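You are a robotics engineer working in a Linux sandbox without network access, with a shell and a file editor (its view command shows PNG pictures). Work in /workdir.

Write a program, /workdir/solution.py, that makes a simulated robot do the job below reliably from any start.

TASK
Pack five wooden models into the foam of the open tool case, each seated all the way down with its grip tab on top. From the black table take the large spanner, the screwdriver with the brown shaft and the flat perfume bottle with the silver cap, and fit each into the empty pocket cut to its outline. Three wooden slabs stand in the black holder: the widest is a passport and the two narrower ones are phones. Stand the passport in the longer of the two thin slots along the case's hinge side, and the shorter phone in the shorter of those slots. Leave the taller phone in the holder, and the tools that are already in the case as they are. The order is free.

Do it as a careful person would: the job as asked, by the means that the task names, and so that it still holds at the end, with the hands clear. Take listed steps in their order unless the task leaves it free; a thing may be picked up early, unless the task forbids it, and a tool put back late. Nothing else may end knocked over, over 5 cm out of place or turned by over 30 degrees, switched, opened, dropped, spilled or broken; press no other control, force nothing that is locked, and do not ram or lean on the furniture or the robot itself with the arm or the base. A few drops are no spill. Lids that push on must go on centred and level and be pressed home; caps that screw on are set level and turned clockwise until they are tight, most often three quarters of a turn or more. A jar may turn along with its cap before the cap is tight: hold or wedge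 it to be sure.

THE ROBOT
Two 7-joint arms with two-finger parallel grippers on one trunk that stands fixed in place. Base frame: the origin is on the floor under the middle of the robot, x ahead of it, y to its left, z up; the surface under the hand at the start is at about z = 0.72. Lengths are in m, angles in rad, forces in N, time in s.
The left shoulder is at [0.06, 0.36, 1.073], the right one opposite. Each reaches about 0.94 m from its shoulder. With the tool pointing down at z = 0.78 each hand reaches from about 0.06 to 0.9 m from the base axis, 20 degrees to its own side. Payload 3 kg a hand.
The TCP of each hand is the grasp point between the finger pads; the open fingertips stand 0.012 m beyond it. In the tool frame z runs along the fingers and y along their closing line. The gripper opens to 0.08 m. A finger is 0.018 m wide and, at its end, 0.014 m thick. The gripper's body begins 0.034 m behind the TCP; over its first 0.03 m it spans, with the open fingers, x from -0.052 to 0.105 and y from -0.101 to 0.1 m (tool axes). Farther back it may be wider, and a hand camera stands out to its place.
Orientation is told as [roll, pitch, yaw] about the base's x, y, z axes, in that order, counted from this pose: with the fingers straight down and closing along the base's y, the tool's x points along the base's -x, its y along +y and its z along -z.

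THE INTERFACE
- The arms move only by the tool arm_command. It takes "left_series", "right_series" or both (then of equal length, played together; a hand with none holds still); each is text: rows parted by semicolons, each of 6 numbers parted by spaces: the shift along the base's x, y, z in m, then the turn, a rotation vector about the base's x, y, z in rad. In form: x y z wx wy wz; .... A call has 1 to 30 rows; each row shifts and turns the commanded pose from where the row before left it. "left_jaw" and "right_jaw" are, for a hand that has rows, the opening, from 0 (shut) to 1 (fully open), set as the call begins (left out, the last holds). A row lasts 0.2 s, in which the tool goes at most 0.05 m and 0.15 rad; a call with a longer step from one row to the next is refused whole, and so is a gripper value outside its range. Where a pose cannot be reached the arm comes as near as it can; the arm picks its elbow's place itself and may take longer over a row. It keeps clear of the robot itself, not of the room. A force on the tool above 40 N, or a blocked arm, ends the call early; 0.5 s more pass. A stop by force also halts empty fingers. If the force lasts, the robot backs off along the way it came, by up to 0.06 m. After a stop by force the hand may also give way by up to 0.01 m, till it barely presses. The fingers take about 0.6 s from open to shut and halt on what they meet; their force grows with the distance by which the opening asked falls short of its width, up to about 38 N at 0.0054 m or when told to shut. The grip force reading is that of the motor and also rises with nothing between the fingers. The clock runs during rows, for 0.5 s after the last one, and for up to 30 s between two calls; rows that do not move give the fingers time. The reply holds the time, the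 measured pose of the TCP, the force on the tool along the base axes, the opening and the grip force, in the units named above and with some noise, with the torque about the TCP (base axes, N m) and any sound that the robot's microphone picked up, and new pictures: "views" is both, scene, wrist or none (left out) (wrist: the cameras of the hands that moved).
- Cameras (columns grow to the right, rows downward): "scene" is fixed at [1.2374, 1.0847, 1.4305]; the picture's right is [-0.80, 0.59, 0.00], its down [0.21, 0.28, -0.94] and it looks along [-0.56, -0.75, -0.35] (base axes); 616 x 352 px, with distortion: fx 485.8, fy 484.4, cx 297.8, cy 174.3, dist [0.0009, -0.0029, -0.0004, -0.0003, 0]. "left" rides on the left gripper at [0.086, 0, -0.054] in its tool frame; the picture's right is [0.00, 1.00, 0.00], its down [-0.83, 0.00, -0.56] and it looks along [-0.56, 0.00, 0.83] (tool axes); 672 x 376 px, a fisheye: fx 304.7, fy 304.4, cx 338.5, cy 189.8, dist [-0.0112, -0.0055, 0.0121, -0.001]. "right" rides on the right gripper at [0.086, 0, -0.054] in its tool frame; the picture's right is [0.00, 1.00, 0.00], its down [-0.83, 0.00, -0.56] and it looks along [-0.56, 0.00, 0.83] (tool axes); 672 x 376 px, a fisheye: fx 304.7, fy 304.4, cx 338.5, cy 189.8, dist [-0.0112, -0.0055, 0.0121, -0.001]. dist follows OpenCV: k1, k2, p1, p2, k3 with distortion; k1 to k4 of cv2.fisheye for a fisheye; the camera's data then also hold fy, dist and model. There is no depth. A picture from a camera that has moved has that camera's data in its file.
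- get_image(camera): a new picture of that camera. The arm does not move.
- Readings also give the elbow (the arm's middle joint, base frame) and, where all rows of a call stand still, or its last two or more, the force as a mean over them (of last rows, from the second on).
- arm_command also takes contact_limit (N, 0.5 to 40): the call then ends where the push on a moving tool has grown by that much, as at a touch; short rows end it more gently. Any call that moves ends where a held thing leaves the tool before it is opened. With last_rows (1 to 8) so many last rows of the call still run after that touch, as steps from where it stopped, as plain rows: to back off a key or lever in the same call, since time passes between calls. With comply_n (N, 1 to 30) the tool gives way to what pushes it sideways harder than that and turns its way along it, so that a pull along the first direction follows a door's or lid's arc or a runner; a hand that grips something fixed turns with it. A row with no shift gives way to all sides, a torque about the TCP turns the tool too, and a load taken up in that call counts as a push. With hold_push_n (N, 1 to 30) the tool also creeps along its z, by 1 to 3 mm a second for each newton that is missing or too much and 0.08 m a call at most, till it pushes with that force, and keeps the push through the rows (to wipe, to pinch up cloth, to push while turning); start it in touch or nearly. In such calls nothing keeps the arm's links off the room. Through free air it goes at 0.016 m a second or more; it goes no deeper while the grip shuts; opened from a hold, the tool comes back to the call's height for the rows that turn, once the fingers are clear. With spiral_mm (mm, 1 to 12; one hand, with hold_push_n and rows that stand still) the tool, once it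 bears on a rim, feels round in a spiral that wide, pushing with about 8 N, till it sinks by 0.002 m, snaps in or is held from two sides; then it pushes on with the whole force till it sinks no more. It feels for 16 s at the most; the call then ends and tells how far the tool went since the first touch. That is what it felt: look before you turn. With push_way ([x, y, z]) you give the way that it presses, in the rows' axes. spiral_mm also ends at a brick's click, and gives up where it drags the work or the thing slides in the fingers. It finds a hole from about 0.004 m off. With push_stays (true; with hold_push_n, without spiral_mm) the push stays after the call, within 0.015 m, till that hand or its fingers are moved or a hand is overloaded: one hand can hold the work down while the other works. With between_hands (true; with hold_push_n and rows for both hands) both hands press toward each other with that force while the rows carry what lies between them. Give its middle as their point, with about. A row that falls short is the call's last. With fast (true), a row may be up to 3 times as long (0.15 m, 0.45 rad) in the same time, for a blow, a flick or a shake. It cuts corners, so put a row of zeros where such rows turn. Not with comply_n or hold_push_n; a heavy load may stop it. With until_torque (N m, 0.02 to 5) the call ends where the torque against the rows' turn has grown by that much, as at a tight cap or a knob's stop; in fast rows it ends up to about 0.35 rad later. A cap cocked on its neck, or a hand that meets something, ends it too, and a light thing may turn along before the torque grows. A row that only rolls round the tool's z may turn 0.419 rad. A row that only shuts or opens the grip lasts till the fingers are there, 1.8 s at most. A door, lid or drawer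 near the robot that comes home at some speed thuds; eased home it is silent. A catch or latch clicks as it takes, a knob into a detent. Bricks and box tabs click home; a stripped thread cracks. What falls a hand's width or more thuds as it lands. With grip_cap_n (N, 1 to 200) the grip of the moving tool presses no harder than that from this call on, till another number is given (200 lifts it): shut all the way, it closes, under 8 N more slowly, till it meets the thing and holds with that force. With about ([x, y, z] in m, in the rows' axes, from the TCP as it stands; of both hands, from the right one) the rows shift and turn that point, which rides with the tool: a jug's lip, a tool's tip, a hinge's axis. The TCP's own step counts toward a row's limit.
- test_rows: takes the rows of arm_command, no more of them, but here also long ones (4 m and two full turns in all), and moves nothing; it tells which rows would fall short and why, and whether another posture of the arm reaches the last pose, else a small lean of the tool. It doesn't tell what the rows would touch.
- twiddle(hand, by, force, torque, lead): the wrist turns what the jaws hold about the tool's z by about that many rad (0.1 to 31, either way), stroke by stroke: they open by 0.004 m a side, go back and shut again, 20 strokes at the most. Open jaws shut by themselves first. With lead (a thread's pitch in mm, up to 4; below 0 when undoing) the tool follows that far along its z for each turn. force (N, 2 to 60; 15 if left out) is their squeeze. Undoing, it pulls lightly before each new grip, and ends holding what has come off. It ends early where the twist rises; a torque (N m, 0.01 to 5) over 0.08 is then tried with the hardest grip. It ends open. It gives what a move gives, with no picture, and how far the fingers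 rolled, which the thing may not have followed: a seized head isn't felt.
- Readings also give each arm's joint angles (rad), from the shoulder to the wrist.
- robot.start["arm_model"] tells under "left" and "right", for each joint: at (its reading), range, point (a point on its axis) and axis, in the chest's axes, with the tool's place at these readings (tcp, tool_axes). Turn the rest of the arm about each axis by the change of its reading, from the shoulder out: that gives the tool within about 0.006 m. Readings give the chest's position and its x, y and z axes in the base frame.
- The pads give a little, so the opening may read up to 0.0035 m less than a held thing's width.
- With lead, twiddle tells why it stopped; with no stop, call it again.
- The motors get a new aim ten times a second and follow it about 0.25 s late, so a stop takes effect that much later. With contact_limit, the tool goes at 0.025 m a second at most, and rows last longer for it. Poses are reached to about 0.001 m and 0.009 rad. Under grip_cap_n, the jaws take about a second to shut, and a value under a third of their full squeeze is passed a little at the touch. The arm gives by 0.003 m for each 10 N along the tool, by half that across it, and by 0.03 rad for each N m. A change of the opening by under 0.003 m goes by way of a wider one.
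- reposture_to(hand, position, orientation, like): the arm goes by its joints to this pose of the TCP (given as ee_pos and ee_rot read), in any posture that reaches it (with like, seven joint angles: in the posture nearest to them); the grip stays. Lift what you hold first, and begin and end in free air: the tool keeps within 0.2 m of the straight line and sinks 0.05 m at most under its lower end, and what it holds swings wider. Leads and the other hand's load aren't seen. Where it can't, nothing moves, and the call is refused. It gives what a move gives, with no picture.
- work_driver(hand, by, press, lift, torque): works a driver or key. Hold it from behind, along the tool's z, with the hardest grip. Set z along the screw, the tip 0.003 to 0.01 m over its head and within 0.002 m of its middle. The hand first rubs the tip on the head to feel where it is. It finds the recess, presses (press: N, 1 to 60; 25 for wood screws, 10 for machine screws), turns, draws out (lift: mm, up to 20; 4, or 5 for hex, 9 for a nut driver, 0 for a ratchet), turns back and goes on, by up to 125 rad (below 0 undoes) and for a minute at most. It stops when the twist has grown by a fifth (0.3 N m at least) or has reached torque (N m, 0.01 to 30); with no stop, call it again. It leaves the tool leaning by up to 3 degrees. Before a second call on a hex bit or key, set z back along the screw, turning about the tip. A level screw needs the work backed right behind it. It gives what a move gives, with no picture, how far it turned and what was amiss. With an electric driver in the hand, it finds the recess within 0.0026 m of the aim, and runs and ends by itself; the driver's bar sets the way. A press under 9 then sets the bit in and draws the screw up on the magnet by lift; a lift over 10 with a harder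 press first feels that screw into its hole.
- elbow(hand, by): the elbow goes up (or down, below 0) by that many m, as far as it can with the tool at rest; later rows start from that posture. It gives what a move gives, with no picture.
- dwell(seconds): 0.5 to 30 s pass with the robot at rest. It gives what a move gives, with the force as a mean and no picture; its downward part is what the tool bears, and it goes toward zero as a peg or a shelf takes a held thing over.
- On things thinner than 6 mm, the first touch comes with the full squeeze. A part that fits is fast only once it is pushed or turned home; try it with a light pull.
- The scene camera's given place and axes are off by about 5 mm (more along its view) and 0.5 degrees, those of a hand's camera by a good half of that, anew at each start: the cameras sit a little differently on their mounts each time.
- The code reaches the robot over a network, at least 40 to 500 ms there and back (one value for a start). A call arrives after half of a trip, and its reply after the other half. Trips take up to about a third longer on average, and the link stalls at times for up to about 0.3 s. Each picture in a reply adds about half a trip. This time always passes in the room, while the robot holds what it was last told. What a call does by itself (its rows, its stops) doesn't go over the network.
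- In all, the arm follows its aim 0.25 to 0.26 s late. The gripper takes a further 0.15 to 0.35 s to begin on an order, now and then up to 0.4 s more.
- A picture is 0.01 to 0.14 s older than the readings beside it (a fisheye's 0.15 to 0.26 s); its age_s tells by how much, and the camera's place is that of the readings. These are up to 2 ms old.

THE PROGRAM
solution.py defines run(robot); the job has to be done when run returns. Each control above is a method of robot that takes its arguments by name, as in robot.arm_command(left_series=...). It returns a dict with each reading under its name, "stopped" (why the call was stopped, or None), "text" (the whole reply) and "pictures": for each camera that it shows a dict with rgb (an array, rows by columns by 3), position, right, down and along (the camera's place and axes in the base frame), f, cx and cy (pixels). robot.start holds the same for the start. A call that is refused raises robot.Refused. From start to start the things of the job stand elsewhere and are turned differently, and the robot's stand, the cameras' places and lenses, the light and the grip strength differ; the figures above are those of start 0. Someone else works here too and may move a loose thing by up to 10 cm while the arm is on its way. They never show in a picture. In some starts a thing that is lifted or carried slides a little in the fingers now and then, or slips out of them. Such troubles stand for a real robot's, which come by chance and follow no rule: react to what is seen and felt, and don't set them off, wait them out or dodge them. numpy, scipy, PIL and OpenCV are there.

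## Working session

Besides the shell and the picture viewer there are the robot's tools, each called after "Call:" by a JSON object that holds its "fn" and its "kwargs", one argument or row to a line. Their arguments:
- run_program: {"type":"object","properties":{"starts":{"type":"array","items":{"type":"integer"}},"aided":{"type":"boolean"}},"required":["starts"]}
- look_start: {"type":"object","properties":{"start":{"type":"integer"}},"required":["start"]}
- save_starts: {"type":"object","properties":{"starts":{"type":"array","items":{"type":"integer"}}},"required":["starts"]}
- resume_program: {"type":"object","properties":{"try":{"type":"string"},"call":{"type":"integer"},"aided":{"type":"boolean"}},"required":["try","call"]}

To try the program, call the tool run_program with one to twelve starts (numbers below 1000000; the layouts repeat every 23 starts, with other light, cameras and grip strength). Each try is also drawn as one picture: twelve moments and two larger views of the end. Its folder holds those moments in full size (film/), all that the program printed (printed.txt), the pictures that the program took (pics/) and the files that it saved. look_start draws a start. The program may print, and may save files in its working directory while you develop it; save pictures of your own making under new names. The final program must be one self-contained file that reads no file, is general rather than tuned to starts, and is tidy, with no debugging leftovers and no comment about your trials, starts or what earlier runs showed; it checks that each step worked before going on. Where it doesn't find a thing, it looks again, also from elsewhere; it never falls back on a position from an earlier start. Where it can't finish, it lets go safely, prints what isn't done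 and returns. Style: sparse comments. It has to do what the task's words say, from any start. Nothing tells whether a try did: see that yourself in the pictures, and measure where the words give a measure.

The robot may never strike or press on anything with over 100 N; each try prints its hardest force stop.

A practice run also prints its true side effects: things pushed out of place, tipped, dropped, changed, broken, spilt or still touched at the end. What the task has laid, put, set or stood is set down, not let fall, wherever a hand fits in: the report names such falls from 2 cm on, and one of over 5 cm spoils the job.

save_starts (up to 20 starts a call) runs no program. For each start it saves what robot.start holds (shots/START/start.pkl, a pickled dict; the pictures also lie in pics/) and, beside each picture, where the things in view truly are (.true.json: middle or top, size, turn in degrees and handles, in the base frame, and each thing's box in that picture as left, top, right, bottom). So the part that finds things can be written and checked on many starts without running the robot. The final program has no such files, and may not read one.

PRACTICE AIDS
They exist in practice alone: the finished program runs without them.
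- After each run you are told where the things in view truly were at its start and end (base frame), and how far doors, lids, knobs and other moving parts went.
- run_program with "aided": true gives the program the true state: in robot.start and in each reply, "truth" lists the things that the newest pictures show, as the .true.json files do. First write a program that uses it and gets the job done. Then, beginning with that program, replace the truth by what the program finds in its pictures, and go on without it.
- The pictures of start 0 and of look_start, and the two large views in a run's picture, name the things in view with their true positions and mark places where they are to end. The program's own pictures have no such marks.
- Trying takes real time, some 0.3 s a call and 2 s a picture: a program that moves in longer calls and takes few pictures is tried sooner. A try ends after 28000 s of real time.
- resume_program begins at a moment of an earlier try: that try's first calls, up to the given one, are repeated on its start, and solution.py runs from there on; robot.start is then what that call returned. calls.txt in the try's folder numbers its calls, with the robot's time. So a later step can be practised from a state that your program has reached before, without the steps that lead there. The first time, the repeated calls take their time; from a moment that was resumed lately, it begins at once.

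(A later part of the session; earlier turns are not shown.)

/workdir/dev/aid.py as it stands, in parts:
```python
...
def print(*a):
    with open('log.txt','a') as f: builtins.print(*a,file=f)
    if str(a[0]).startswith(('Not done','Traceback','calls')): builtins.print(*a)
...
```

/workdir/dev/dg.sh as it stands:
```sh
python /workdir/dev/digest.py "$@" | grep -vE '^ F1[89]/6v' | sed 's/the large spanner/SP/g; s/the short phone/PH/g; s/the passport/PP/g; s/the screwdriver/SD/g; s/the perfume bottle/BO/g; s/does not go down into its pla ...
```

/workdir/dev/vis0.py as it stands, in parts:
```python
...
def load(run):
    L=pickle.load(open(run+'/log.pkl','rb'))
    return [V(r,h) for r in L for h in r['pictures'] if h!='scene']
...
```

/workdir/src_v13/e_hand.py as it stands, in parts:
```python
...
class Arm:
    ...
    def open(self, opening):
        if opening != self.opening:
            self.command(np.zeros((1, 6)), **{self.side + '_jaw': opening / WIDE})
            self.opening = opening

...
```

Call:
{"fn": "run_program", "kwargs": {
  "starts": [46,47,48,49,50,51,52,53,54,55,56,57],
  "aided": true
}}

```text
start 46: the program ran to its end; ended at 401 s after 131 calls; force stops 0; side effects: none; picture: runs/013_start46/film.png
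truly, at the start (base frame, m): large wooden spanner middle [0.441, 0.346, 0.738], turned -92.0 degrees; large spanner pocket top [0.788, -0.018, 0.912], turned 1.0 degrees; wooden screwdriver middle [0.318, 0.253, 0.746], turned -70.0 degrees; screwdriver pocket top [0.776, 0.055, 0.898], turned 180.0 degrees; wooden passport middle [0.408, -0.113, 0.817], turned -90.0 degrees; small wooden phone middle [0.408, -0.256, 0.818], turned -90.0 degrees; wooden perfume bottle middle [0.349, 0.058, 0.744], turned -73.0 degrees; perfume pocket top [0.706, -0.158, 0.904], turned -90.0 degrees; near stay link middle [0.592, -0.316, 1.077], turned to -0.0 degrees (shut 0.0, open 178.0); near stay arm middle [0.588, -0.194, 0.982], turned to -0.0 degrees (shut -4.0, open 175.0); tool case lid middle [0.913, -0.429, 1.197], turned to 93.9 degrees (shut 0.0, open 94.0); near case latch middle [0.733, 0.176, 0.888], turned to 176.0 degrees (shut 0.0, open 176.0); large wooden phone middle [0.436, -0.256, 0.832], turned -90.0 degrees
truly, at the end (base frame, m): large wooden spanner middle [0.789, -0.018, 0.931], turned 1.0 degrees; large spanner pocket top [0.788, -0.018, 0.912], turned 1.0 degrees; wooden screwdriver middle [0.775, 0.055, 0.925], turned 180.0 degrees; screwdriver pocket top [0.776, 0.055, 0.898], turned 180.0 degrees; wooden passport middle [0.713, -0.228, 0.917], turned 0.0 degrees; small wooden phone middle [0.82, -0.229, 0.893], turned 0.0 degrees; wooden perfume bottle middle [0.705, -0.153, 0.928], turned 91.0 degrees; perfume pocket top [0.706, -0.158, 0.904], turned -90.0 degrees; near stay link middle [0.592, -0.316, 1.077], turned to -0.0 degrees (shut 0.0, open 178.0)
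truly, parts that move: near stay link turns from 0 (shut) to 178 (open) degrees: -0 at the start, -0 to -0 on the way, -0 at the end; near stay arm turns from -4 (shut) to 175 (open) degrees: -0 at the start, -0 to -0 on the way, -0 at the end; tool case lid turns from 0 (shut) to 94 (open) degrees: 93.9 at the start, 93.9 to 93.9 on the way, 93.9 at the end; near case latch turns from 0 (shut) to 176 (open) degrees: 176 at the start, 176 to 176 on the way, 176 at the end; far case latch turns from 0 (shut) to 176 (open) degrees: 176 at the start, 176 to 176 on the way, 176 at the end; far stay arm turns from -4 (shut) to 175 (open) degrees: -0 at the start, -0 to -0 on the way, -0 at the end
calls 131 pictures 49 cpu 88 clock 401.2 wall 832 per call/s/pic [1.12 0.81 2.1 ]

start 47: the program ran to its end; ended at 658 s after 180 calls; force stops 0; side effects: none; picture: runs/013_start47/film.png
truly, at the start (base frame, m): large wooden spanner middle [0.427, 0.008, 0.738], turned -90.0 degrees; large spanner pocket top [0.738, -0.118, 0.912], turned 1.0 degrees; wooden screwdriver middle [0.353, 0.396, 0.746], turned -37.0 degrees; screwdriver pocket top [0.726, -0.045, 0.898], turned 180.0 degrees; wooden passport middle [0.358, -0.213, 0.817], turned -90.0 degrees; passport pocket top [0.664, -0.329, 0.843], turned 0.0 degrees; small wooden phone middle [0.358, -0.356, 0.818], turned -90.0 degrees; wooden perfume bottle middle [0.299, -0.042, 0.744], turned -73.0 degrees; perfume pocket top [0.656, -0.258, 0.904], turned -90.0 degrees; near stay link middle [0.541, -0.416, 1.077], turned to -0.0 degrees (shut 0.0, open 178.0); near stay arm middle [0.538, -0.294, 0.982], turned to -0.0 degrees (shut -4.0, open 175.0); tool case lid middle [0.863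, -0.529, 1.197], turned to 93.9 degrees (shut 0.0, open 94.0); near case latch middle [0.683, 0.076, 0.888], turned to 176.0 degrees (shut 0.0, open 176.0); large wooden phone middle [0.386, -0.356, 0.832], turned -90.0 degrees; tool case middle [0.863, -0.177, 0.855], turned -90.0 degrees
truly, at the end (base frame, m): large wooden spanner middle [0.739, -0.119, 0.931], turned 0.0 degrees; large spanner pocket top [0.738, -0.118, 0.912], turned 1.0 degrees; wooden screwdriver middle [0.725, -0.044, 0.925], turned 180.0 degrees; screwdriver pocket top [0.726, -0.045, 0.898], turned 180.0 degrees; wooden passport middle [0.665, -0.327, 0.917], turned 180.0 degrees; small wooden phone middle [0.77, -0.329, 0.893], turned 0.0 degrees; wooden perfume bottle middle [0.656, -0.254, 0.928], turned 91.0 degrees; perfume pocket top [0.656, -0.258, 0.904], turned -90.0 degrees; near stay link middle [0.541, -0.416, 1.077], turned to -0.0 degrees (shut 0.0, open 178.0); near stay arm middle [0.538, -0.294, 0.982], turned to -0.0 degrees (shut -4.0, open 175.0); large wooden phone middle [0.386, -0.356, 0.832], turned -90.0 degrees
truly, parts that move: near stay link turns from 0 (shut) to 178 (open) degrees: -0 at the start, -0 to -0 on the way, -0 at the end; near stay arm turns from -4 (shut) to 175 (open) degrees: -0 at the start, -0 to -0 on the way, -0 at the end; tool case lid turns from 0 (shut) to 94 (open) degrees: 93.9 at the start, 93.9 to 93.9 on the way, 93.9 at the end; near case latch turns from 0 (shut) to 176 (open) degrees: 176 at the start, 176 to 176 on the way, 176 at the end; far case latch turns from 0 (shut) to 176 (open) degrees: 176 at the start, 176 to 176 on the way, 176 at the end
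calls 180 pictures 68 cpu 200 clock 657.9 wall 1206 per call/s/pic [0.91 0.8  1.87]

start 48: the program ran to its end; ended at 588 s after 167 calls; force stops 0; side effects: none; picture: runs/013_start48/film.png
truly, at the start (base frame, m): large wooden spanner middle [0.353, 0.188, 0.738], turned 2.0 degrees; large spanner pocket top [0.788, -0.018, 0.912], turned 1.0 degrees; wooden screwdriver middle [0.365, 0.45, 0.746], turned -127.0 degrees; screwdriver pocket top [0.776, 0.055, 0.898], turned 180.0 degrees; wooden passport middle [0.408, -0.113, 0.817], turned -90.0 degrees; small wooden phone middle [0.408, -0.256, 0.818], turned -90.0 degrees; wooden perfume bottle middle [0.349, 0.058, 0.744], turned -73.0 degrees; perfume pocket top [0.706, -0.158, 0.904], turned -90.0 degrees; near stay link middle [0.592, -0.316, 1.077], turned to -0.0 degrees (shut 0.0, open 178.0); near stay arm middle [0.588, -0.194, 0.982], turned to -0.0 degrees (shut -4.0, open 175.0); near case latch middle [0.733, 0.176, 0.888], turned to 176.0 degrees (shut 0.0, open 176.0); large wooden phone middle [0.436, -0.256, 0.832], turned -90.0 degrees; tool case lid middle [0.913, -0.429, 1.197], turned to 93.9 degrees (shut 0.0, open 94.0)
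truly, at the end (base frame, m): large wooden spanner middle [0.788, -0.018, 0.931], turned 1.0 degrees; large spanner pocket top [0.788, -0.018, 0.912], turned 1.0 degrees; wooden screwdriver middle [0.777, 0.056, 0.925], turned 180.0 degrees; screwdriver pocket top [0.776, 0.055, 0.898], turned 180.0 degrees; wooden passport middle [0.714, -0.229, 0.917], turned 0.0 degrees; small wooden phone middle [0.82, -0.228, 0.893], turned -1.0 degrees; wooden perfume bottle middle [0.706, -0.155, 0.928], turned 91.0 degrees; perfume pocket top [0.706, -0.158, 0.904], turned -90.0 degrees; near stay link middle [0.592, -0.316, 1.077], turned to -0.0 degrees (shut 0.0, open 178.0)
truly, parts that move: near stay link turns from 0 (shut) to 178 (open) degrees: -0 at the start, -0 to -0 on the way, -0 at the end; near stay arm turns from -4 (shut) to 175 (open) degrees: -0 at the start, -0 to -0 on the way, -0 at the end; near case latch turns from 0 (shut) to 176 (open) degrees: 176 at the start, 176 to 176 on the way, 176 at the end; tool case lid turns from 0 (shut) to 94 (open) degrees: 93.9 at the start, 93.9 to 93.9 on the way, 93.9 at the end; far case latch turns from 0 (shut) to 176 (open) degrees: 176 at the start, 176 to 176 on the way, 176 at the end
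calls 167 pictures 63 cpu 143 clock 587.9 wall 1097 per call/s/pic [1.09 0.77 1.96]

start 49: the program ran to its end; ended at 407 s after 128 calls; force stops 0; side effects: none; picture: runs/013_start49/film.png
truly, at the start (base frame, m): large wooden spanner middle [0.432, 0.201, 0.738], turned -77.0 degrees; large spanner pocket top [0.738, -0.018, 0.912], turned 1.0 degrees; wooden screwdriver middle [0.296, 0.23, 0.746], turned -84.0 degrees; screwdriver pocket top [0.726, 0.055, 0.898], turned 180.0 degrees; wooden passport middle [0.358, -0.112, 0.817], turned -90.0 degrees; small wooden phone middle [0.358, -0.256, 0.818], turned -90.0 degrees; wooden perfume bottle middle [0.299, 0.059, 0.744], turned -73.0 degrees; perfume pocket top [0.657, -0.158, 0.904], turned -90.0 degrees; near stay link middle [0.542, -0.316, 1.077], turned to -0.0 degrees (shut 0.0, open 178.0); near stay arm middle [0.538, -0.194, 0.982], turned to -0.0 degrees (shut -4.0, open 175.0); near case latch middle [0.683, 0.176, 0.888], turned to 176.0 degrees (shut 0.0, open 176.0); large wooden phone middle [0.386, -0.256, 0.832], turned -90.0 degrees; slotted holder middle [0.37, -0.18, 0.759], turned -90.0 degrees; wooden torch middle [0.993, 0.056, 0.921], turned 180.0 degrees
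truly, at the end (base frame, m): large wooden spanner middle [0.738, -0.02, 0.931], turned 1.0 degrees; large spanner pocket top [0.738, -0.018, 0.912], turned 1.0 degrees; wooden screwdriver middle [0.726, 0.054, 0.925], turned -180.0 degrees; screwdriver pocket top [0.726, 0.055, 0.898], turned -180.0 degrees; wooden passport middle [0.663, -0.228, 0.917], turned 0.0 degrees; small wooden phone middle [0.771, -0.227, 0.893], turned -180.0 degrees; wooden perfume bottle middle [0.658, -0.154, 0.928], turned 91.0 degrees; perfume pocket top [0.657, -0.158, 0.904], turned -90.0 degrees; near stay link middle [0.542, -0.316, 1.077], turned to -0.0 degrees (shut 0.0, open 178.0)
truly, parts that move: near stay link turns from 0 (shut) to 178 (open) degrees: -0 at the start, -0 to -0 on the way, -0 at the end; near stay arm turns from -4 (shut) to 175 (open) degrees: -0 at the start, -0 to -0 on the way, -0 at the end; near case latch turns from 0 (shut) to 176 (open) degrees: 176 at the start, 176 to 176 on the way, 176 at the end; tool case lid turns from 0 (shut) to 94 (open) degrees: 93.9 at the start, 93.9 to 93.9 on the way, 93.9 at the end; far case latch turns from 0 (shut) to 176 (open) degrees: 176 at the start, 176 to 176 on the way, 176 at the end
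calls 128 pictures 49 cpu 98 clock 406.6 wall 877 per call/s/pic [1.23 0.78 2.17]

start 50: the program ran to its end; ended at 530 s after 153 calls; force stops 0; side effects: none; picture: runs/013_start50/film.png
truly, at the start (base frame, m): large wooden spanner middle [0.469, -0.088, 0.738], turned -93.0 degrees; large spanner pocket top [0.738, -0.118, 0.912], turned 1.0 degrees; wooden screwdriver middle [0.303, 0.278, 0.746], turned 165.0 degrees; screwdriver pocket top [0.726, -0.045, 0.898], turned 180.0 degrees; wooden passport middle [0.358, -0.212, 0.817], turned -90.0 degrees; small wooden phone middle [0.358, -0.356, 0.818], turned -90.0 degrees; wooden perfume bottle middle [0.299, -0.041, 0.744], turned -73.0 degrees; perfume pocket top [0.657, -0.258, 0.904], turned -90.0 degrees; near stay link middle [0.542, -0.416, 1.077], turned to -0.0 degrees (shut 0.0, open 178.0); near stay arm middle [0.538, -0.294, 0.982], turned to -0.0 degrees (shut -4.0, open 175.0); near case latch middle [0.683, 0.076, 0.888], turned to 176.0 degrees (shut 0.0, open 176.0); large wooden phone middle [0.386, -0.356, 0.832], turned -90.0 degrees; tool case lid middle [0.863, -0.529, 1.197], turned to 93.9 degrees (shut 0.0, open 94.0)
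truly, at the end (base frame, m): large wooden spanner middle [0.739, -0.117, 0.931], turned 0.0 degrees; large spanner pocket top [0.738, -0.118, 0.912], turned 1.0 degrees; wooden screwdriver middle [0.726, -0.043, 0.925], turned 180.0 degrees; screwdriver pocket top [0.726, -0.045, 0.898], turned 180.0 degrees; wooden passport middle [0.665, -0.327, 0.917], turned 180.0 degrees; small wooden phone middle [0.768, -0.329, 0.893], turned 0.0 degrees; wooden perfume bottle middle [0.657, -0.254, 0.928], turned 92.0 degrees; near stay link middle [0.542, -0.416, 1.077], turned to -0.0 degrees (shut 0.0, open 178.0); near stay arm middle [0.538, -0.294, 0.982], turned to -0.0 degrees (shut -4.0, open 175.0); large wooden phone middle [0.386, -0.356, 0.832], turned -90.0 degrees
truly, parts that move: near stay link turns from 0 (shut) to 178 (open) degrees: -0 at the start, -0 to -0 on the way, -0 at the end; near stay arm turns from -4 (shut) to 175 (open) degrees: -0 at the start, -0 to -0 on the way, -0 at the end; near case latch turns from 0 (shut) to 176 (open) degrees: 176 at the start, 176 to 176 on the way, 176 at the end; tool case lid turns from 0 (shut) to 94 (open) degrees: 93.9 at the start, 93.9 to 93.9 on the way, 93.9 at the end; far stay arm turns from -4 (shut) to 175 (open) degrees: -0 at the start, -0 to -0 on the way, -0 at the end
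calls 153 pictures 60 cpu 123 clock 529.4 wall 994 per call/s/pic [0.88 0.81 2.17]

start 51: the program ran to its end; ended at 446 s after 125 calls; force stops 0; side effects: none; picture: runs/013_start51/film.png
truly, at the start (base frame, m): large wooden spanner middle [0.434, 0.134, 0.738], turned 13.0 degrees; large spanner pocket top [0.788, -0.068, 0.912], turned 1.0 degrees; wooden screwdriver middle [0.353, 0.34, 0.746], turned 154.0 degrees; screwdriver pocket top [0.776, 0.005, 0.898], turned 180.0 degrees; wooden passport middle [0.408, -0.162, 0.817], turned -90.0 degrees; passport pocket top [0.714, -0.279, 0.843], turned 0.0 degrees; small wooden phone middle [0.408, -0.306, 0.818], turned -90.0 degrees; wooden perfume bottle middle [0.349, 0.009, 0.744], turned -73.0 degrees; perfume pocket top [0.707, -0.208, 0.904], turned -90.0 degrees; near stay link middle [0.592, -0.366, 1.077], turned to -0.0 degrees (shut 0.0, open 178.0); near stay arm middle [0.588, -0.244, 0.982], turned to -0.0 degrees (shut -4.0, open 175.0); large wooden phone middle [0.436, -0.306, 0.832], turned -90.0 degrees; near case latch middle [0.733, 0.126, 0.888], turned to 176.0 degrees (shut 0.0, open 176.0); slotted holder middle [0.42, -0.23, 0.759], turned -90.0 degrees; tool case lid middle [0.913, -0.479, 1.197], turned to 93.9 degrees (shut 0.0, open 94.0)
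truly, at the end (base frame, m): large wooden spanner middle [0.788, -0.068, 0.931], turned 1.0 degrees; large spanner pocket top [0.788, -0.068, 0.912], turned 1.0 degrees; wooden screwdriver middle [0.776, 0.007, 0.925], turned 180.0 degrees; screwdriver pocket top [0.776, 0.005, 0.898], turned 180.0 degrees; wooden passport middle [0.714, -0.278, 0.917], turned 0.0 degrees; small wooden phone middle [0.821, -0.277, 0.893], turned 0.0 degrees; wooden perfume bottle middle [0.706, -0.204, 0.928], turned 91.0 degrees; perfume pocket top [0.707, -0.208, 0.904], turned -90.0 degrees; near stay link middle [0.592, -0.366, 1.077], turned to -0.0 degrees (shut 0.0, open 178.0)
truly, parts that move: near stay link turns from 0 (shut) to 178 (open) degrees: -0 at the start, -0 to -0 on the way, -0 at the end; near stay arm turns from -4 (shut) to 175 (open) degrees: -0 at the start, -0 to -0 on the way, -0 at the end; near case latch turns from 0 (shut) to 176 (open) degrees: 176 at the start, 176 to 176 on the way, 176 at the end; tool case lid turns from 0 (shut) to 94 (open) degrees: 93.9 at the start, 93.9 to 93.9 on the way, 93.9 at the end
calls 125 pictures 53 cpu 104 clock 445.8 wall 898 per call/s/pic [1.04 0.82 2.  ]

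start 52: the program ran to its end; ended at 432 s after 132 calls; force stops 0; side effects: none; picture: runs/013_start52/film.png
truly, at the start (base frame, m): large wooden spanner middle [0.303, 0.245, 0.738], turned -81.0 degrees; large spanner pocket top [0.788, -0.068, 0.912], turned 1.0 degrees; wooden screwdriver middle [0.499, 0.485, 0.746], turned 179.0 degrees; screwdriver pocket top [0.776, 0.005, 0.898], turned 180.0 degrees; wooden passport middle [0.408, -0.163, 0.817], turned -90.0 degrees; small wooden phone middle [0.408, -0.306, 0.818], turned -90.0 degrees; wooden perfume bottle middle [0.349, 0.008, 0.744], turned -73.0 degrees; perfume pocket top [0.706, -0.208, 0.904], turned -90.0 degrees; near stay link middle [0.591, -0.366, 1.077], turned to -0.0 degrees (shut 0.0, open 178.0); near stay arm middle [0.588, -0.244, 0.982], turned to -0.0 degrees (shut -4.0, open 175.0); near case latch middle [0.733, 0.126, 0.888], turned to 176.0 degrees (shut 0.0, open 176.0); large wooden phone middle [0.436, -0.306, 0.832], turned -90.0 degrees; slotted holder middle [0.42, -0.23, 0.759], turned -90.0 degrees
truly, at the end (base frame, m): large wooden spanner middle [0.789, -0.068, 0.931], turned 0.0 degrees; large spanner pocket top [0.788, -0.068, 0.912], turned 1.0 degrees; wooden screwdriver middle [0.776, 0.005, 0.925], turned 180.0 degrees; screwdriver pocket top [0.776, 0.005, 0.898], turned 180.0 degrees; wooden passport middle [0.714, -0.278, 0.917], turned 0.0 degrees; small wooden phone middle [0.821, -0.278, 0.893], turned 0.0 degrees; wooden perfume bottle middle [0.707, -0.204, 0.928], turned 91.0 degrees; perfume pocket top [0.706, -0.208, 0.904], turned -90.0 degrees; near stay link middle [0.591, -0.366, 1.077], turned to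 -0.0 degrees (shut 0.0, open 178.0)
truly, parts that move: near stay link turns from 0 (shut) to 178 (open) degrees: -0 at the start, -0 to -0 on the way, -0 at the end; near stay arm turns from -4 (shut) to 175 (open) degrees: -0 at the start, -0 to -0 on the way, -0 at the end; near case latch turns from 0 (shut) to 176 (open) degrees: 176 at the start, 176 to 176 on the way, 176 at the end; tool case lid turns from 0 (shut) to 94 (open) degrees: 93.9 at the start, 93.9 to 93.9 on the way, 93.9 at the end; far case latch turns from 0 (shut) to 176 (open) degrees: 176 at the start, 176 to 176 on the way, 176 at the end; far stay arm turns from -4 (shut) to 175 (open) degrees: -0 at the start, -0 to -0 on the way, -0 at the end
calls 132 pictures 49 cpu 95 clock 432.3 wall 869 per call/s/pic [1.16 0.79 2.22]

start 53: the program ran to its end; ended at 457 s after 130 calls; force stops 0; side effects: none; picture: runs/013_start53/film.png
truly, at the start (base frame, m): large wooden spanner middle [0.446, 0.196, 0.738], turned 120.0 degrees; large spanner pocket top [0.788, -0.118, 0.912], turned 1.0 degrees; wooden screwdriver middle [0.504, 0.444, 0.746], turned 24.0 degrees; screwdriver pocket top [0.776, -0.045, 0.898], turned 180.0 degrees; wooden passport middle [0.408, -0.213, 0.817], turned -90.0 degrees; small wooden phone middle [0.408, -0.356, 0.818], turned -90.0 degrees; wooden perfume bottle middle [0.349, -0.042, 0.744], turned -73.0 degrees; perfume pocket top [0.706, -0.258, 0.904], turned -90.0 degrees; near stay link middle [0.591, -0.416, 1.077], turned to -0.0 degrees (shut 0.0, open 178.0); near stay arm middle [0.588, -0.294, 0.982], turned to -0.0 degrees (shut -4.0, open 175.0); large wooden phone middle [0.436, -0.356, 0.832], turned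 -90.0 degrees; slotted holder middle [0.42, -0.28, 0.759], turned -90.0 degrees; perfume bottle cap middle [0.348, -0.079, 0.732], turned 71.0 degrees
truly, at the end (base frame, m): large wooden spanner middle [0.789, -0.118, 0.931], turned 1.0 degrees; large spanner pocket top [0.788, -0.118, 0.912], turned 1.0 degrees; wooden screwdriver middle [0.776, -0.045, 0.925], turned 180.0 degrees; screwdriver pocket top [0.776, -0.045, 0.898], turned 180.0 degrees; wooden passport middle [0.713, -0.329, 0.917], turned 0.0 degrees; small wooden phone middle [0.821, -0.329, 0.893], turned 0.0 degrees; wooden perfume bottle middle [0.707, -0.254, 0.928], turned 91.0 degrees; perfume pocket top [0.706, -0.258, 0.904], turned -90.0 degrees; near stay link middle [0.591, -0.416, 1.077], turned to -0.0 degrees (shut 0.0, open 178.0); near stay arm middle [0.588, -0.294, 0.982], turned to -0.0 degrees (shut -4.0, open 175.0)
truly, parts that move: near stay link turns from 0 (shut) to 178 (open) degrees: -0 at the start, -0 to -0 on the way, -0 at the end; near stay arm turns from -4 (shut) to 175 (open) degrees: -0 at the start, -0 to -0 on the way, -0 at the end; tool case lid turns from 0 (shut) to 94 (open) degrees: 93.9 at the start, 93.9 to 93.9 on the way, 93.9 at the end; near case latch turns from 0 (shut) to 176 (open) degrees: 176 at the start, 176 to 176 on the way, 176 at the end; far case latch turns from 0 (shut) to 176 (open) degrees: 176 at the start, 176 to 176 on the way, 176 at the end
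calls 130 pictures 49 cpu 191 clock 456.5 wall 1017 per call/s/pic [1.25 0.73 1.97]

start 54: the program ran to its end; ended at 568 s after 174 calls; force stops 0; side effects: none; picture: runs/013_start54/film.png
truly, at the start (base frame, m): large wooden spanner middle [0.442, 0.117, 0.738], turned -70.0 degrees; large spanner pocket top [0.738, -0.118, 0.912], turned 1.0 degrees; wooden screwdriver middle [0.315, 0.314, 0.746], turned -166.0 degrees; screwdriver pocket top [0.726, -0.045, 0.898], turned 180.0 degrees; wooden passport middle [0.358, -0.213, 0.817], turned -90.0 degrees; small wooden phone middle [0.358, -0.356, 0.818], turned -90.0 degrees; wooden perfume bottle middle [0.299, -0.042, 0.744], turned -73.0 degrees; perfume pocket top [0.656, -0.258, 0.904], turned -90.0 degrees; near stay link middle [0.541, -0.416, 1.077], turned to -0.0 degrees (shut 0.0, open 178.0); near stay arm middle [0.538, -0.294, 0.982], turned to -0.0 degrees (shut -4.0, open 175.0); near case latch middle [0.683, 0.076, 0.888], turned to 176.0 degrees (shut 0.0, open 176.0); large wooden phone middle [0.386, -0.356, 0.832], turned -90.0 degrees
truly, at the end (base frame, m): large wooden spanner middle [0.739, -0.118, 0.931], turned 1.0 degrees; large spanner pocket top [0.738, -0.118, 0.912], turned 1.0 degrees; wooden screwdriver middle [0.727, -0.044, 0.925], turned 180.0 degrees; screwdriver pocket top [0.726, -0.045, 0.898], turned 180.0 degrees; wooden passport middle [0.664, -0.328, 0.917], turned 0.0 degrees; small wooden phone middle [0.772, -0.328, 0.893], turned 0.0 degrees; wooden perfume bottle middle [0.656, -0.254, 0.928], turned 91.0 degrees; perfume pocket top [0.656, -0.258, 0.904], turned -90.0 degrees; near stay link middle [0.541, -0.416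, 1.077], turned to -0.0 degrees (shut 0.0, open 178.0); near stay arm middle [0.538, -0.294, 0.982], turned to -0.0 degrees (shut -4.0, open 175.0); large wooden phone middle [0.386, -0.356, 0.832], turned -90.0 degrees
truly, parts that move: near stay link turns from 0 (shut) to 178 (open) degrees: -0 at the start, -0 to -0 on the way, -0 at the end; near stay arm turns from -4 (shut) to 175 (open) degrees: -0 at the start, -0 to -0 on the way, -0 at the end; near case latch turns from 0 (shut) to 176 (open) degrees: 176 at the start, 176 to 176 on the way, 176 at the end; tool case lid turns from 0 (shut) to 94 (open) degrees: 93.9 at the start, 93.9 to 93.9 on the way, 93.9 at the end; far case latch turns from 0 (shut) to 176 (open) degrees: 176 at the start, 176 to 176 on the way, 176 at the end; far stay arm turns from -4 (shut) to 175 (open) degrees: -0 at the start, -0 to -0 on the way, -0 at the end
calls 174 pictures 66 cpu 122 clock 567.9 wall 1069 per call/s/pic [0.9  0.84 1.96]

start 55: the program ran to its end; ended at 535 s after 147 calls; force stops 0; side effects: none; picture: runs/013_start55/film.png
truly, at the start (base frame, m): large wooden spanner middle [0.531, 0.075, 0.738], turned -59.0 degrees; large spanner pocket top [0.788, -0.068, 0.912], turned 1.0 degrees; wooden screwdriver middle [0.423, 0.336, 0.746], turned 10.0 degrees; screwdriver pocket top [0.776, 0.005, 0.898], turned 180.0 degrees; wooden passport middle [0.408, -0.162, 0.817], turned -90.0 degrees; small wooden phone middle [0.408, -0.306, 0.818], turned -90.0 degrees; wooden perfume bottle middle [0.349, 0.009, 0.744], turned -73.0 degrees; perfume pocket top [0.707, -0.208, 0.904], turned -90.0 degrees; near stay link middle [0.592, -0.366, 1.077], turned to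 -0.0 degrees (shut 0.0, open 178.0); near stay arm middle [0.588, -0.244, 0.982], turned to -0.0 degrees (shut -4.0, open 175.0); near case latch middle [0.733, 0.126, 0.888], turned to 176.0 degrees (shut 0.0, open 176.0); large wooden phone middle [0.436, -0.306, 0.832], turned -90.0 degrees; tool case lid middle [0.913, -0.479, 1.197], turned to 93.9 degrees (shut 0.0, open 94.0); slotted holder middle [0.42, -0.23, 0.759], turned -90.0 degrees
truly, at the end (base frame, m): large wooden spanner middle [0.789, -0.068, 0.931], turned 1.0 degrees; large spanner pocket top [0.788, -0.068, 0.912], turned 1.0 degrees; wooden screwdriver middle [0.777, 0.006, 0.925], turned 180.0 degrees; screwdriver pocket top [0.776, 0.005, 0.898], turned 180.0 degrees; wooden passport middle [0.716, -0.279, 0.917], turned 0.0 degrees; small wooden phone middle [0.821, -0.278, 0.893], turned 0.0 degrees; wooden perfume bottle middle [0.707, -0.203, 0.928], turned 92.0 degrees; perfume pocket top [0.707, -0.208, 0.904], turned -90.0 degrees; near stay link middle [0.592, -0.366, 1.077], turned to -0.0 degrees (shut 0.0, open 178.0)
truly, parts that move: near stay link turns from 0 (shut) to 178 (open) degrees: -0 at the start, -0 to -0 on the way, -0 at the end; near stay arm turns from -4 (shut) to 175 (open) degrees: -0 at the start, -0 to -0 on the way, -0 at the end; near case latch turns from 0 (shut) to 176 (open) degrees: 176 at the start, 176 to 176 on the way, 176 at the end; tool case lid turns from 0 (shut) to 94 (open) degrees: 93.9 at the start, 93.9 to 93.9 on the way, 93.9 at the end; far stay arm turns from -4 (shut) to 175 (open) degrees: -0 at the start, -0 to -0 on the way, -0 at the end
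calls 147 pictures 59 cpu 126 clock 535.3 wall 1036 per call/s/pic [1.14 0.79 2.03]

start 56: the program ran to its end; ended at 501 s after 140 calls; force stops 0; side effects: none; picture: runs/013_start56/film.png
truly, at the start (base frame, m): large wooden spanner middle [0.496, 0.025, 0.738], turned 112.0 degrees; large spanner pocket top [0.788, -0.118, 0.912], turned 1.0 degrees; wooden screwdriver middle [0.371, 0.292, 0.746], turned -13.0 degrees; screwdriver pocket top [0.776, -0.045, 0.898], turned 180.0 degrees; wooden passport middle [0.408, -0.213, 0.817], turned -90.0 degrees; small wooden phone middle [0.408, -0.356, 0.818], turned -90.0 degrees; wooden perfume bottle middle [0.349, -0.042, 0.744], turned -73.0 degrees; perfume pocket top [0.706, -0.258, 0.904], turned -90.0 degrees; near stay link middle [0.591, -0.416, 1.077], turned to -0.0 degrees (shut 0.0, open 178.0); near stay arm middle [0.588, -0.294, 0.982], turned to -0.0 degrees (shut -4.0, open 175.0); near case latch middle [0.733, 0.076, 0.888], turned to 176.0 degrees (shut 0.0, open 176.0); large wooden phone middle [0.436, -0.356, 0.832], turned -90.0 degrees; slotted holder middle [0.42, -0.28, 0.759], turned -90.0 degrees; tool case lid middle [0.913, -0.529, 1.197], turned to 93.9 degrees (shut 0.0, open 94.0)
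truly, at the end (base frame, m): large wooden spanner middle [0.789, -0.118, 0.931], turned 0.0 degrees; large spanner pocket top [0.788, -0.118, 0.912], turned 1.0 degrees; wooden screwdriver middle [0.775, -0.046, 0.925], turned 180.0 degrees; screwdriver pocket top [0.776, -0.045, 0.898], turned 180.0 degrees; wooden passport middle [0.714, -0.329, 0.917], turned -1.0 degrees; small wooden phone middle [0.82, -0.329, 0.893], turned 0.0 degrees; wooden perfume bottle middle [0.706, -0.255, 0.928], turned 91.0 degrees; perfume pocket top [0.706, -0.258, 0.904], turned -90.0 degrees; near stay link middle [0.591, -0.416, 1.077], turned to -0.0 degrees (shut 0.0, open 178.0); near stay arm middle [0.588, -0.294, 0.982], turned to -0.0 degrees (shut -4.0, open 175.0)
truly, parts that move: near stay link turns from 0 (shut) to 178 (open) degrees: -0 at the start, -0 to -0 on the way, -0 at the end; near stay arm turns from -4 (shut) to 175 (open) degrees: -0 at the start, -0 to -0 on the way, -0 at the end; near case latch turns from 0 (shut) to 176 (open) degrees: 176 at the start, 176 to 176 on the way, 176 at the end; tool case lid turns from 0 (shut) to 94 (open) degrees: 93.9 at the start, 93.9 to 93.9 on the way, 93.9 at the end; far case latch turns from 0 (shut) to 176 (open) degrees: 176 at the start, 176 to 176 on the way, 176 at the end
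calls 140 pictures 55 cpu 178 clock 501.0 wall 1099 per call/s/pic [1.11 0.8  2.18]

start 57: the program ran to its end; ended at 498 s after 146 calls; force stops 0; side effects: none; picture: runs/013_start57/film.png
truly, at the start (base frame, m): large wooden spanner middle [0.418, 0.219, 0.738], turned -99.0 degrees; large spanner pocket top [0.838, -0.118, 0.912], turned 1.0 degrees; wooden screwdriver middle [0.578, 0.233, 0.746], turned 62.0 degrees; screwdriver pocket top [0.826, -0.045, 0.898], turned 180.0 degrees; wooden passport middle [0.458, -0.212, 0.817], turned -90.0 degrees; small wooden phone middle [0.458, -0.356, 0.818], turned -90.0 degrees; wooden perfume bottle middle [0.399, -0.041, 0.744], turned -73.0 degrees; perfume pocket top [0.757, -0.258, 0.904], turned -90.0 degrees; near stay link middle [0.642, -0.416, 1.077], turned to -0.0 degrees (shut 0.0, open 178.0); near stay arm middle [0.638, -0.294, 0.982], turned to -0.0 degrees (shut -4.0, open 175.0); large wooden phone middle [0.486, -0.356, 0.832], turned -90.0 degrees; slotted holder middle [0.47, -0.28, 0.759], turned -90.0 degrees; near case latch middle [0.783, 0.076, 0.888], turned to 176.0 degrees (shut 0.0, open 176.0)
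truly, at the end (base frame, m): large wooden spanner middle [0.839, -0.118, 0.931], turned 1.0 degrees; large spanner pocket top [0.838, -0.118, 0.912], turned 1.0 degrees; wooden screwdriver middle [0.826, -0.044, 0.925], turned 180.0 degrees; screwdriver pocket top [0.826, -0.045, 0.898], turned -180.0 degrees; wooden passport middle [0.763, -0.328, 0.917], turned 0.0 degrees; small wooden phone middle [0.869, -0.328, 0.893], turned 180.0 degrees; wooden perfume bottle middle [0.755, -0.253, 0.928], turned 91.0 degrees; perfume pocket top [0.757, -0.258, 0.904], turned -90.0 degrees; near stay link middle [0.642, -0.416, 1.077], turned to -0.0 degrees (shut 0.0, open 178.0)
truly, parts that move: near stay link turns from 0 (shut) to 178 (open) degrees: -0 at the start, -0 to -0 on the way, -0 at the end; near stay arm turns from -4 (shut) to 175 (open) degrees: -0 at the start, -0 to -0 on the way, -0 at the end; near case latch turns from 0 (shut) to 176 (open) degrees: 176 at the start, 176 to 176 on the way, 176 at the end; tool case lid turns from 0 (shut) to 94 (open) degrees: 93.9 at the start, 93.9 to 93.9 on the way, 93.9 at the end
calls 146 pictures 54 cpu 91 clock 498.0 wall 933 per call/s/pic [1.29 0.79 1.81]
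```

```bash
cd /workdir; ls runs/013_start47 | head -20; cat > dev/slips.sh <<'EOF'
for d in $(for r in "$@"; do ls -d /workdir/runs/$r*; done); do
awk -v d=$(basename $d) '/^PLAN/{p=$3" "$4; for(i=1;i<=NF;i++) if($i~/^w[0-9]/) w=$i} /shut/{s=$2; f=$4} /STOP/{match($0,/row [0-9]+/); r=substr($0,RSTART,RLENGTH); n=split($0,a,"["); h=($0~/left hand/)?a[n-1]:a[n]; print d,p,w,f"N","call+"($2-s),r,h,($0~/left the tool/?"":substr($0,1,90))} /SETBACK/&&!/left the tool/{print d,"   ",$0} /SOUND/{print d,"    sound call+"($2-s),$3,$4,$5}' $d/log.txt | cut -c1-150; done
EOF
sh dev/slips.sh 013
```

```text
calls.txt
film
film.png
fits.pkl
log.pkl
log.txt
pics
printed.txt
solution.py
013_start47 large spanner w56 33.6N call+2 row 10 0.425, 0.0082, 0.8856] 
013_start47 large spanner w56 33.3N call+2 row 15 0.4266, 0.0112, 0.9561] 
013_start47     sound call+2 ['heard: thud'] 
013_start47 large spanner w56 34.4N call+2 row 12 0.4176, 0.0157, 0.9063] 
013_start48 perfume bottle w7 24.7N call+2 row 12 0.3521, 0.0697, 0.9155] 
013_start48     SETBACK 126 the screwdriver is not where it was
013_start50 perfume bottle w7 23.8N call+2 row 10 0.3028, -0.0299, 0.8847] 
013_start50 screwdriver right w7 23.5N call+2 row 9 0.361, 0.2596, 0.8712] 
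013_start51     SETBACK 91 the screwdriver is not where it was
013_start54 perfume bottle w7 31.2N call+2 row 7 0.3003, -0.0295, 0.8486] 
013_start54 passport right w7 30.6N call+2 row 7 0.3577, -0.21, 0.9628] 
013_start54     sound call+2 ['heard: thud'] 
013_start54 large spanner w7 31.2N call+3 row 1 0.441, 0.1195, 1.0069]  
013_start55 short phone w41 36.3N call+2 row 8 0.406, -0.3061, 0.9731]  
013_start55     SETBACK 106 the screwdriver is not where it was
013_start56 short phone w7 26.2N call+2 row 7 0.4085, -0.2121, 0.9672] 
013_start57 large spanner w7 31.3N call+2 row 8 0.4188, 0.2211, 0.8464] 
```

```bash
cd /workdir && for r in 009_start11 009_start20 011_start40 011_start30 013_start48 013_start51 013_start55; do echo == $r; grep -E "FOUND|not where|STOP" runs/$r/log.txt | grep -vE "FOUND .*(phone|passport)" | sed 's/\[[0-9., ]*\] true/ true/; s/true.*//' | cut -c1-100; done; sh dev/dg.sh 013_start47 013_start54
```

```text
== 009_start11
FOUND 19 6 0.72 e bottle (398.6 -41.6 720.3|0.0 -0.0 -91.6)  
FOUND 19 6 0.72 ewdriver (576.7 233.1 720.1|-0.0 0.0 62.1)  
FOUND 19 6 0.72  spanner (417.5 219.0 720.1|0.1 -0.1 -98.5)  
SETBACK 117 the large spanner is not where it was
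FOUND 121 2 0.72  spanner (482.5 267.9 721.9|-0.6 -1.3 -98.4)  
== 009_start20
FOUND 18 6 0.72 e bottle (299.0 58.1 720.4|0.0 0.0 -91.6)  
FOUND 18 6 0.72 ewdriver (472.9 484.0 720.0|0.0 -0.0 45.9)  
FOUND 18 6 0.72  spanner (463.9 205.0 720.0|0.0 0.1 -124.8)  
SETBACK 103 the screwdriver is not where it was
FOUND 106 2 0.72 ewdriver (424.3 442.0 719.4|-1.0 0.9 46.1)  
== 011_start40
FOUND 18 6 0.72 e bottle (299.3 -42.2 720.7|0.0 0.1 -91.6)  
FOUND 18 6 0.72 ewdriver (449.7 340.7 720.2|0.1 0.0 56.3)  
FOUND 18 6 0.72  spanner (273.4 149.3 720.1|-0.0 0.0 81.9)  
SETBACK 114 the large spanner is not where it was
FOUND 117 2 0.72  spanner (303.6 78.1 719.9|0.0 -0.0 82.9)  
== 011_start30
FOUND 19 6 0.72 e bottle (348.8 -41.1 720.1|0.0 0.0 -91.7)  
FOUND 19 6 0.72 ewdriver (503.4 445.8 720.3|0.0 0.1 25.0)  
FOUND 19 6 0.72  spanner (445.7 197.0 719.5|-0.1 0.0 120.6)  
   STOP 30 stopped in row 9 (right hand): the held thing left the tool; the commanded pose is now th
   STOP 77 stopped in row 7 (left hand): the held thing left the tool; the commanded pose is now the
   STOP 125 stopped in row 9 (left hand): the held thing left the tool; the commanded pose is now th
SETBACK 128 the screwdriver is not where it was
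FOUND 131 2 0.72 ewdriver (493.1 440.2 747.1|-90.5 -2.1 34.7)  
   STOP 177 stopped in row 13 (right hand): the held thing left the tool; the commanded pose is now 
SETBACK 180 the large spanner is not where it was
FOUND 184 2 0.72  spanner (436.3 191.1 719.9|-0.0 0.0 121.5)  
== 013_start48
FOUND 18 6 0.72 e bottle (349.2 58.6 720.4|0.0 0.0 -91.7)  
FOUND 18 6 0.72 ewdriver (364.8 450.2 720.4|-0.0 0.1 -127.0)  
FOUND 18 6 0.72  spanner (353.1 188.4 720.0|0.0 -0.1 2.1)  
   STOP 28 stopped in row 12 (right hand): the held thing left the tool; the commanded pose is now t
FOUND 34 3 0.72 e bottle (358.4 56.2 720.3|-0.0 -0.0 -91.0)  
FOUND 34 3 0.72  spanner (353.3 188.1 720.3|0.0 0.0 2.0)  
SETBACK 126 the screwdriver is not where it was
FOUND 130 3 0.72 ewdriver (501.1 339.4 720.1|-0.0 0.0 90.0)  
FOUND 130 3 0.72  spanner (353.3 188.1 719.6|-0.1 -0.1 2.0)  
== 013_start51
FOUND 18 6 0.72 e bottle (349.0 8.5 720.2|0.0 -0.0 -91.6)  
FOUND 18 6 0.72 ewdriver (352.8 340.8 720.0|-0.0 0.0 153.8)  
FOUND 18 6 0.72  spanner (433.8 134.5 719.9|-0.0 -0.1 13.3)  
SETBACK 91 the screwdriver is not where it was
FOUND 96 3 0.72 ewdriver (380.3 246.4 720.1|0.0 0.0 153.7)  
== 013_start55
FOUND 18 6 0.72 e bottle (348.9 8.5 720.1|-0.0 -0.0 -91.6)  
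FOUND 18 6 0.72 ewdriver (423.1 336.3 719.8|0.0 0.0 10.4)  
FOUND 18 6 0.72  spanner (530.7 75.6 719.7|0.0 0.0 -58.8)  
   STOP 63 stopped in row 8 (left hand): the held thing left the tool; the commanded pose is now the
SETBACK 106 the screwdriver is not where it was
FOUND 110 3 0.72 ewdriver (367.1 342.1 719.8|0.0 0.0 11.7)  

== 013_start47 
 P18 bottle r w7 20 t80
 P37 ssport r w7 20 t152
 P53 phone l w41 -20 stage t195 cpu13
 P74 phone r w7 20 t257
 P93 driver l w7 35 t307
 P112 panner r w56 -15 t357 cpu24 !123 stopped in row 10 (right hand): the held thing left the tool; the 
 F129/3v@0.72 anner 0.95 ;
 P129 panner r w56 -15 t433 cpu25 !138 stopped in row 15 (right hand): the held thing left the tool; the 
 F144/3v@0.72 anner 0.95 ;
 P144 panner r w56 25 t510 !154 stopped in row 12 (right hand): the held thing left the tool; the 
 F160/3v@0.72 anner 0.95 ;
 P160 panner r w56 -15 t579 cpu15
 calls 180 pictures 68 cpu 200 clock 657.9 wall 1206
== 013_start54 
 P18 bottle r w7 20 t79 !28 stopped in row 7 (right hand): the held thing left the tool; the co
 F33/3v@0.72 ottle 0.9 ;sport 0.94 ;
 P33 bottle r w7 20 t150
 P47 ssport r w7 20 t191 !55 stopped in row 7 (right hand): the held thing left the tool; the co
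 F60/3v@0.72 sport 0.92 ;phone 0.87 ;phone 0.85 ;
 P60 ssport r w7 15 t231
 P77 phone l w41 -20 stage t277 cpu14
 P96 phone r w7 20 t342
 P114 driver r w7 10 t395
 P130 panner l w7 20 t440 !143 stopped in row 1 (left hand): the held thing left the tool; the co
 F148/3v@0.72 anner 0.93 ;
 P148 panner l w7 20 t495 feel163:T11.1
 calls 174 pictures 66 cpu 122 clock 567.9 wall 1069
```

```bash
cd /workdir && python - <<'EOF'
import pickle
last=None
for r in pickle.load(open('runs/013_start48/log.pkl','rb')):
    for x in r.get('truth') or []:
        if isinstance(x,dict) and x.get('name')=='wooden screwdriver':
            k=(x['centre'],x.get('yaw'),x.get('tilt'))
            if k!=last: print(r.get('call'),k,r['left_ee_pos'],r['clock'])
            last=k
EOF
awk '/^PLAN 1[0-9][0-9] screw/,/^PLAN 1[0-9][0-9] large/' runs/013_start48/log.txt | grep -v "^  fit" | cut -c1-200; awk '/^PLAN 148/,0' runs/013_start54/log.txt | cut -c1-180 | tail -22
```

```text
None ([0.365, 0.45, 0.746], -127.0, 0) [0.6462, 0.183, 1.2062] 0.0
116 ([0.364, 0.45, 0.747], -127.0, 0) [0.4021, 0.4998, 0.7679] 425.6
118 ([0.445, 0.363, 0.766], 90.0, 4) [0.4444, 0.3014, 0.7938] 436.0
119 ([0.443, 0.364, 0.753], 90.0, 0) [0.4435, 0.3013, 0.776] 438.5
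123 ([0.443, 0.365, 0.746], 90.0, 0) [0.442, 0.3012, 0.8145] 446.7
126 ([0.501, 0.339, 0.746], 90.0, 0) [0.4427, 0.3055, 0.8306] 459.3
142 ([0.777, 0.057, 0.978], 180.0, 1) [0.837, 0.0561, 1.0018] 518.1
143 ([0.777, 0.054, 0.96], 180.0, 0) [0.8366, 0.0539, 0.9834] 520.4
149 ([0.777, 0.056, 0.925], 180.0, 0) [0.8353, 0.0559, 0.9927] 530.9
PLAN 106 screwdriver left w7 yaw 180 tilt -0 (-470.0 440.1 -208.0|0.0 0.0 90.0) t 370.0 cpu 33
   shut 115 0.0068 25.5 [0.4, -0.7, -0.4]
   feel 121 True -0.2 -0.1 -0.0 -0.1 0.0 0.0 [-0.7, 0.2, 0.3]
PLAN 123 screwdriver left w7 yaw 0 tilt 20 (-137.0 131.3 -30.0|0.0 0.0 180.0) t 446.7 cpu 3
   call 125 reposture_to
SETBACK 126 the screwdriver is not where it was
FOUND 130 3 0.72 ewdriver (501.1 339.4 720.1|-0.0 0.0 90.0) [0.86, 0.56, 0.26, 0.56, 0.28] true-est [-0.1 -0.4 -0.6] yaw 90.0 tilt 0
FOUND 130 3 0.72  spanner (353.3 188.1 719.6|-0.1 -0.1 2.0) [0.84, 0.67, 0.67, 0.84, 0.84, 0.84, 0.84, 0.85, 0.84, 0.68] true-est [-0.3 -0.1 -0.1] yaw 2.0 tilt 0
PLAN 130 screwdriver left w7 yaw 0 tilt 20 (-137.0 131.3 -30.0|0.0 0.0 180.0) t 477.0 cpu 3
   shut 138 0.0066 25.0 [0.0, 0.3, 0.3]
   feel 147 True 0.3 0.3 0.7 0.0 0.1 -0.1 [-0.5, -0.3, -0.8]
PLAN 149 large spanner right w7 yaw 0 tilt -15 (-124.4 58.9 -16.0|0.0 0.0 0.6) t 530.9 cpu 4
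PLAN 148 large spanner left w7 yaw 180 tilt 20 (-124.4 58.9 -16.0|0.0 0.0 0.6) t 495.4 cpu 3
  fit 150  spanner (427.8 112.2 719.8|-0.0 -0.0 -58.0) m 0.96 n 285 moved -0.6 0.3 -0.4 -0.1 -0.0 0.0 true-est [ 0.2 -0.2 -0.3] yaw -58.0 tilt 0
   shut 154 0.007 31.3 [-0.3, -0.9, -0.3]
  fit 155  spanner (428.0 112.7 720.2|0.1 0.5 -58.0) m 0.92 n 104 moved 0.0 0.4 0.2 0.5 0.3 -0.1 true-est [-0.  -0.6  0.3] yaw -58.0 tilt 0
  fit 158  spanner (739.9 -117.5 951.0|0.1 0.0 0.4) m 0.90 n 104 moved -0.0 -0.1 -0.0 -0.2 0.1 0.0 true-est [ 0.1 -0.4 -0.5] yaw 1.0 tilt 1
  fit 159  spanner (738.0 -118.4 935.4|-0.1 -0.1 0.4) m 0.90 n 104 moved 0.0 -0.0 -0.1 -0.2 -0.1 0.0 true-est [1.  0.3 0.1] yaw 1.0 tilt 1
   feel 163 True 0.8 -0.2 11.1 -0.0 -0.6 0.2 [-1.1, 0.3, -0.2]
  fit 164  spanner (740.0 -117.7 948.0|0.4 -2.2 0.7) m 0.90 n 99 moved 1.1 0.1 0.2 0.1 -2.0 -0.1 true-est [ 0.7 -0.2 -0.5] yaw 1.0 tilt 3
  fit 165  spanner (738.5 -117.5 935.9|-0.1 -0.0 0.6) m 0.90 n 99 moved -0.0 0.0 -0.1 0.1 -0.0 0.0 true-est [ 0.5  0.4 -0.4] yaw 1.0 tilt 1
   feel 169 True -0.3 0.4 0.8 0.3 0.1 0.1 [0.5, 0.1, 0.5]
  fit 171  spanner (738.2 -117.4 911.8|0.0 -0.0 0.8) m 0.97 n 234 moved -0.3 0.7 -0.0 -0.0 -0.0 0.3 true-est [ 0.8 -0.6  0.7] yaw 1.0 tilt 0
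  fit 173 e bottle (657.5 -254.3 903.5|0.0 0.0 -90.1) m 0.96 n 164 moved 1.0 -0.8 -0.0 0.0 -0.0 0.2 true-est [-1.5  0.4  0.9] yaw 91.0 tilt 90
  fit 173 passport (664.1 -327.5 842.1|-0.0 -0.0 179.7) m 0.97 n 179 moved -0.0 -0.2 -0.0 -0.1 0.0 0.2 true-est [-0.1 -0.5  1.6] yaw 0.0 tilt 0
  fit 173 rt phone (772.1 -326.1 817.2|-0.9 -0.0 179.9) m 0.94 n 124 moved 0.4 4.8 -0.0 2.4 0.0 0.1 true-est [-0.1 -0.7  1.5] yaw 0.0 tilt 0
  fit 173 ewdriver (728.0 -44.1 897.6|-0.0 0.0 179.8) m 0.75 n 207 moved 1.7 -0.1 0.0 0.0 -0.0 -0.0 true-est [-1.   0.1  0.9] yaw 180.0 tilt 0
  fit 173  spanner (739.4 -117.6 911.8|0.0 -0.1 0.7) m 0.76 n 357 moved 1.2 -0.2 0.0 -0.0 -0.0 -0.0 true-est [-0.4 -0.4  0.7] yaw 1.0 tilt 0
calls 174 pictures 66 cpu 122 clock 567.9 wall 1069 per call/s/pic [0.9  0.84 1.96]
```

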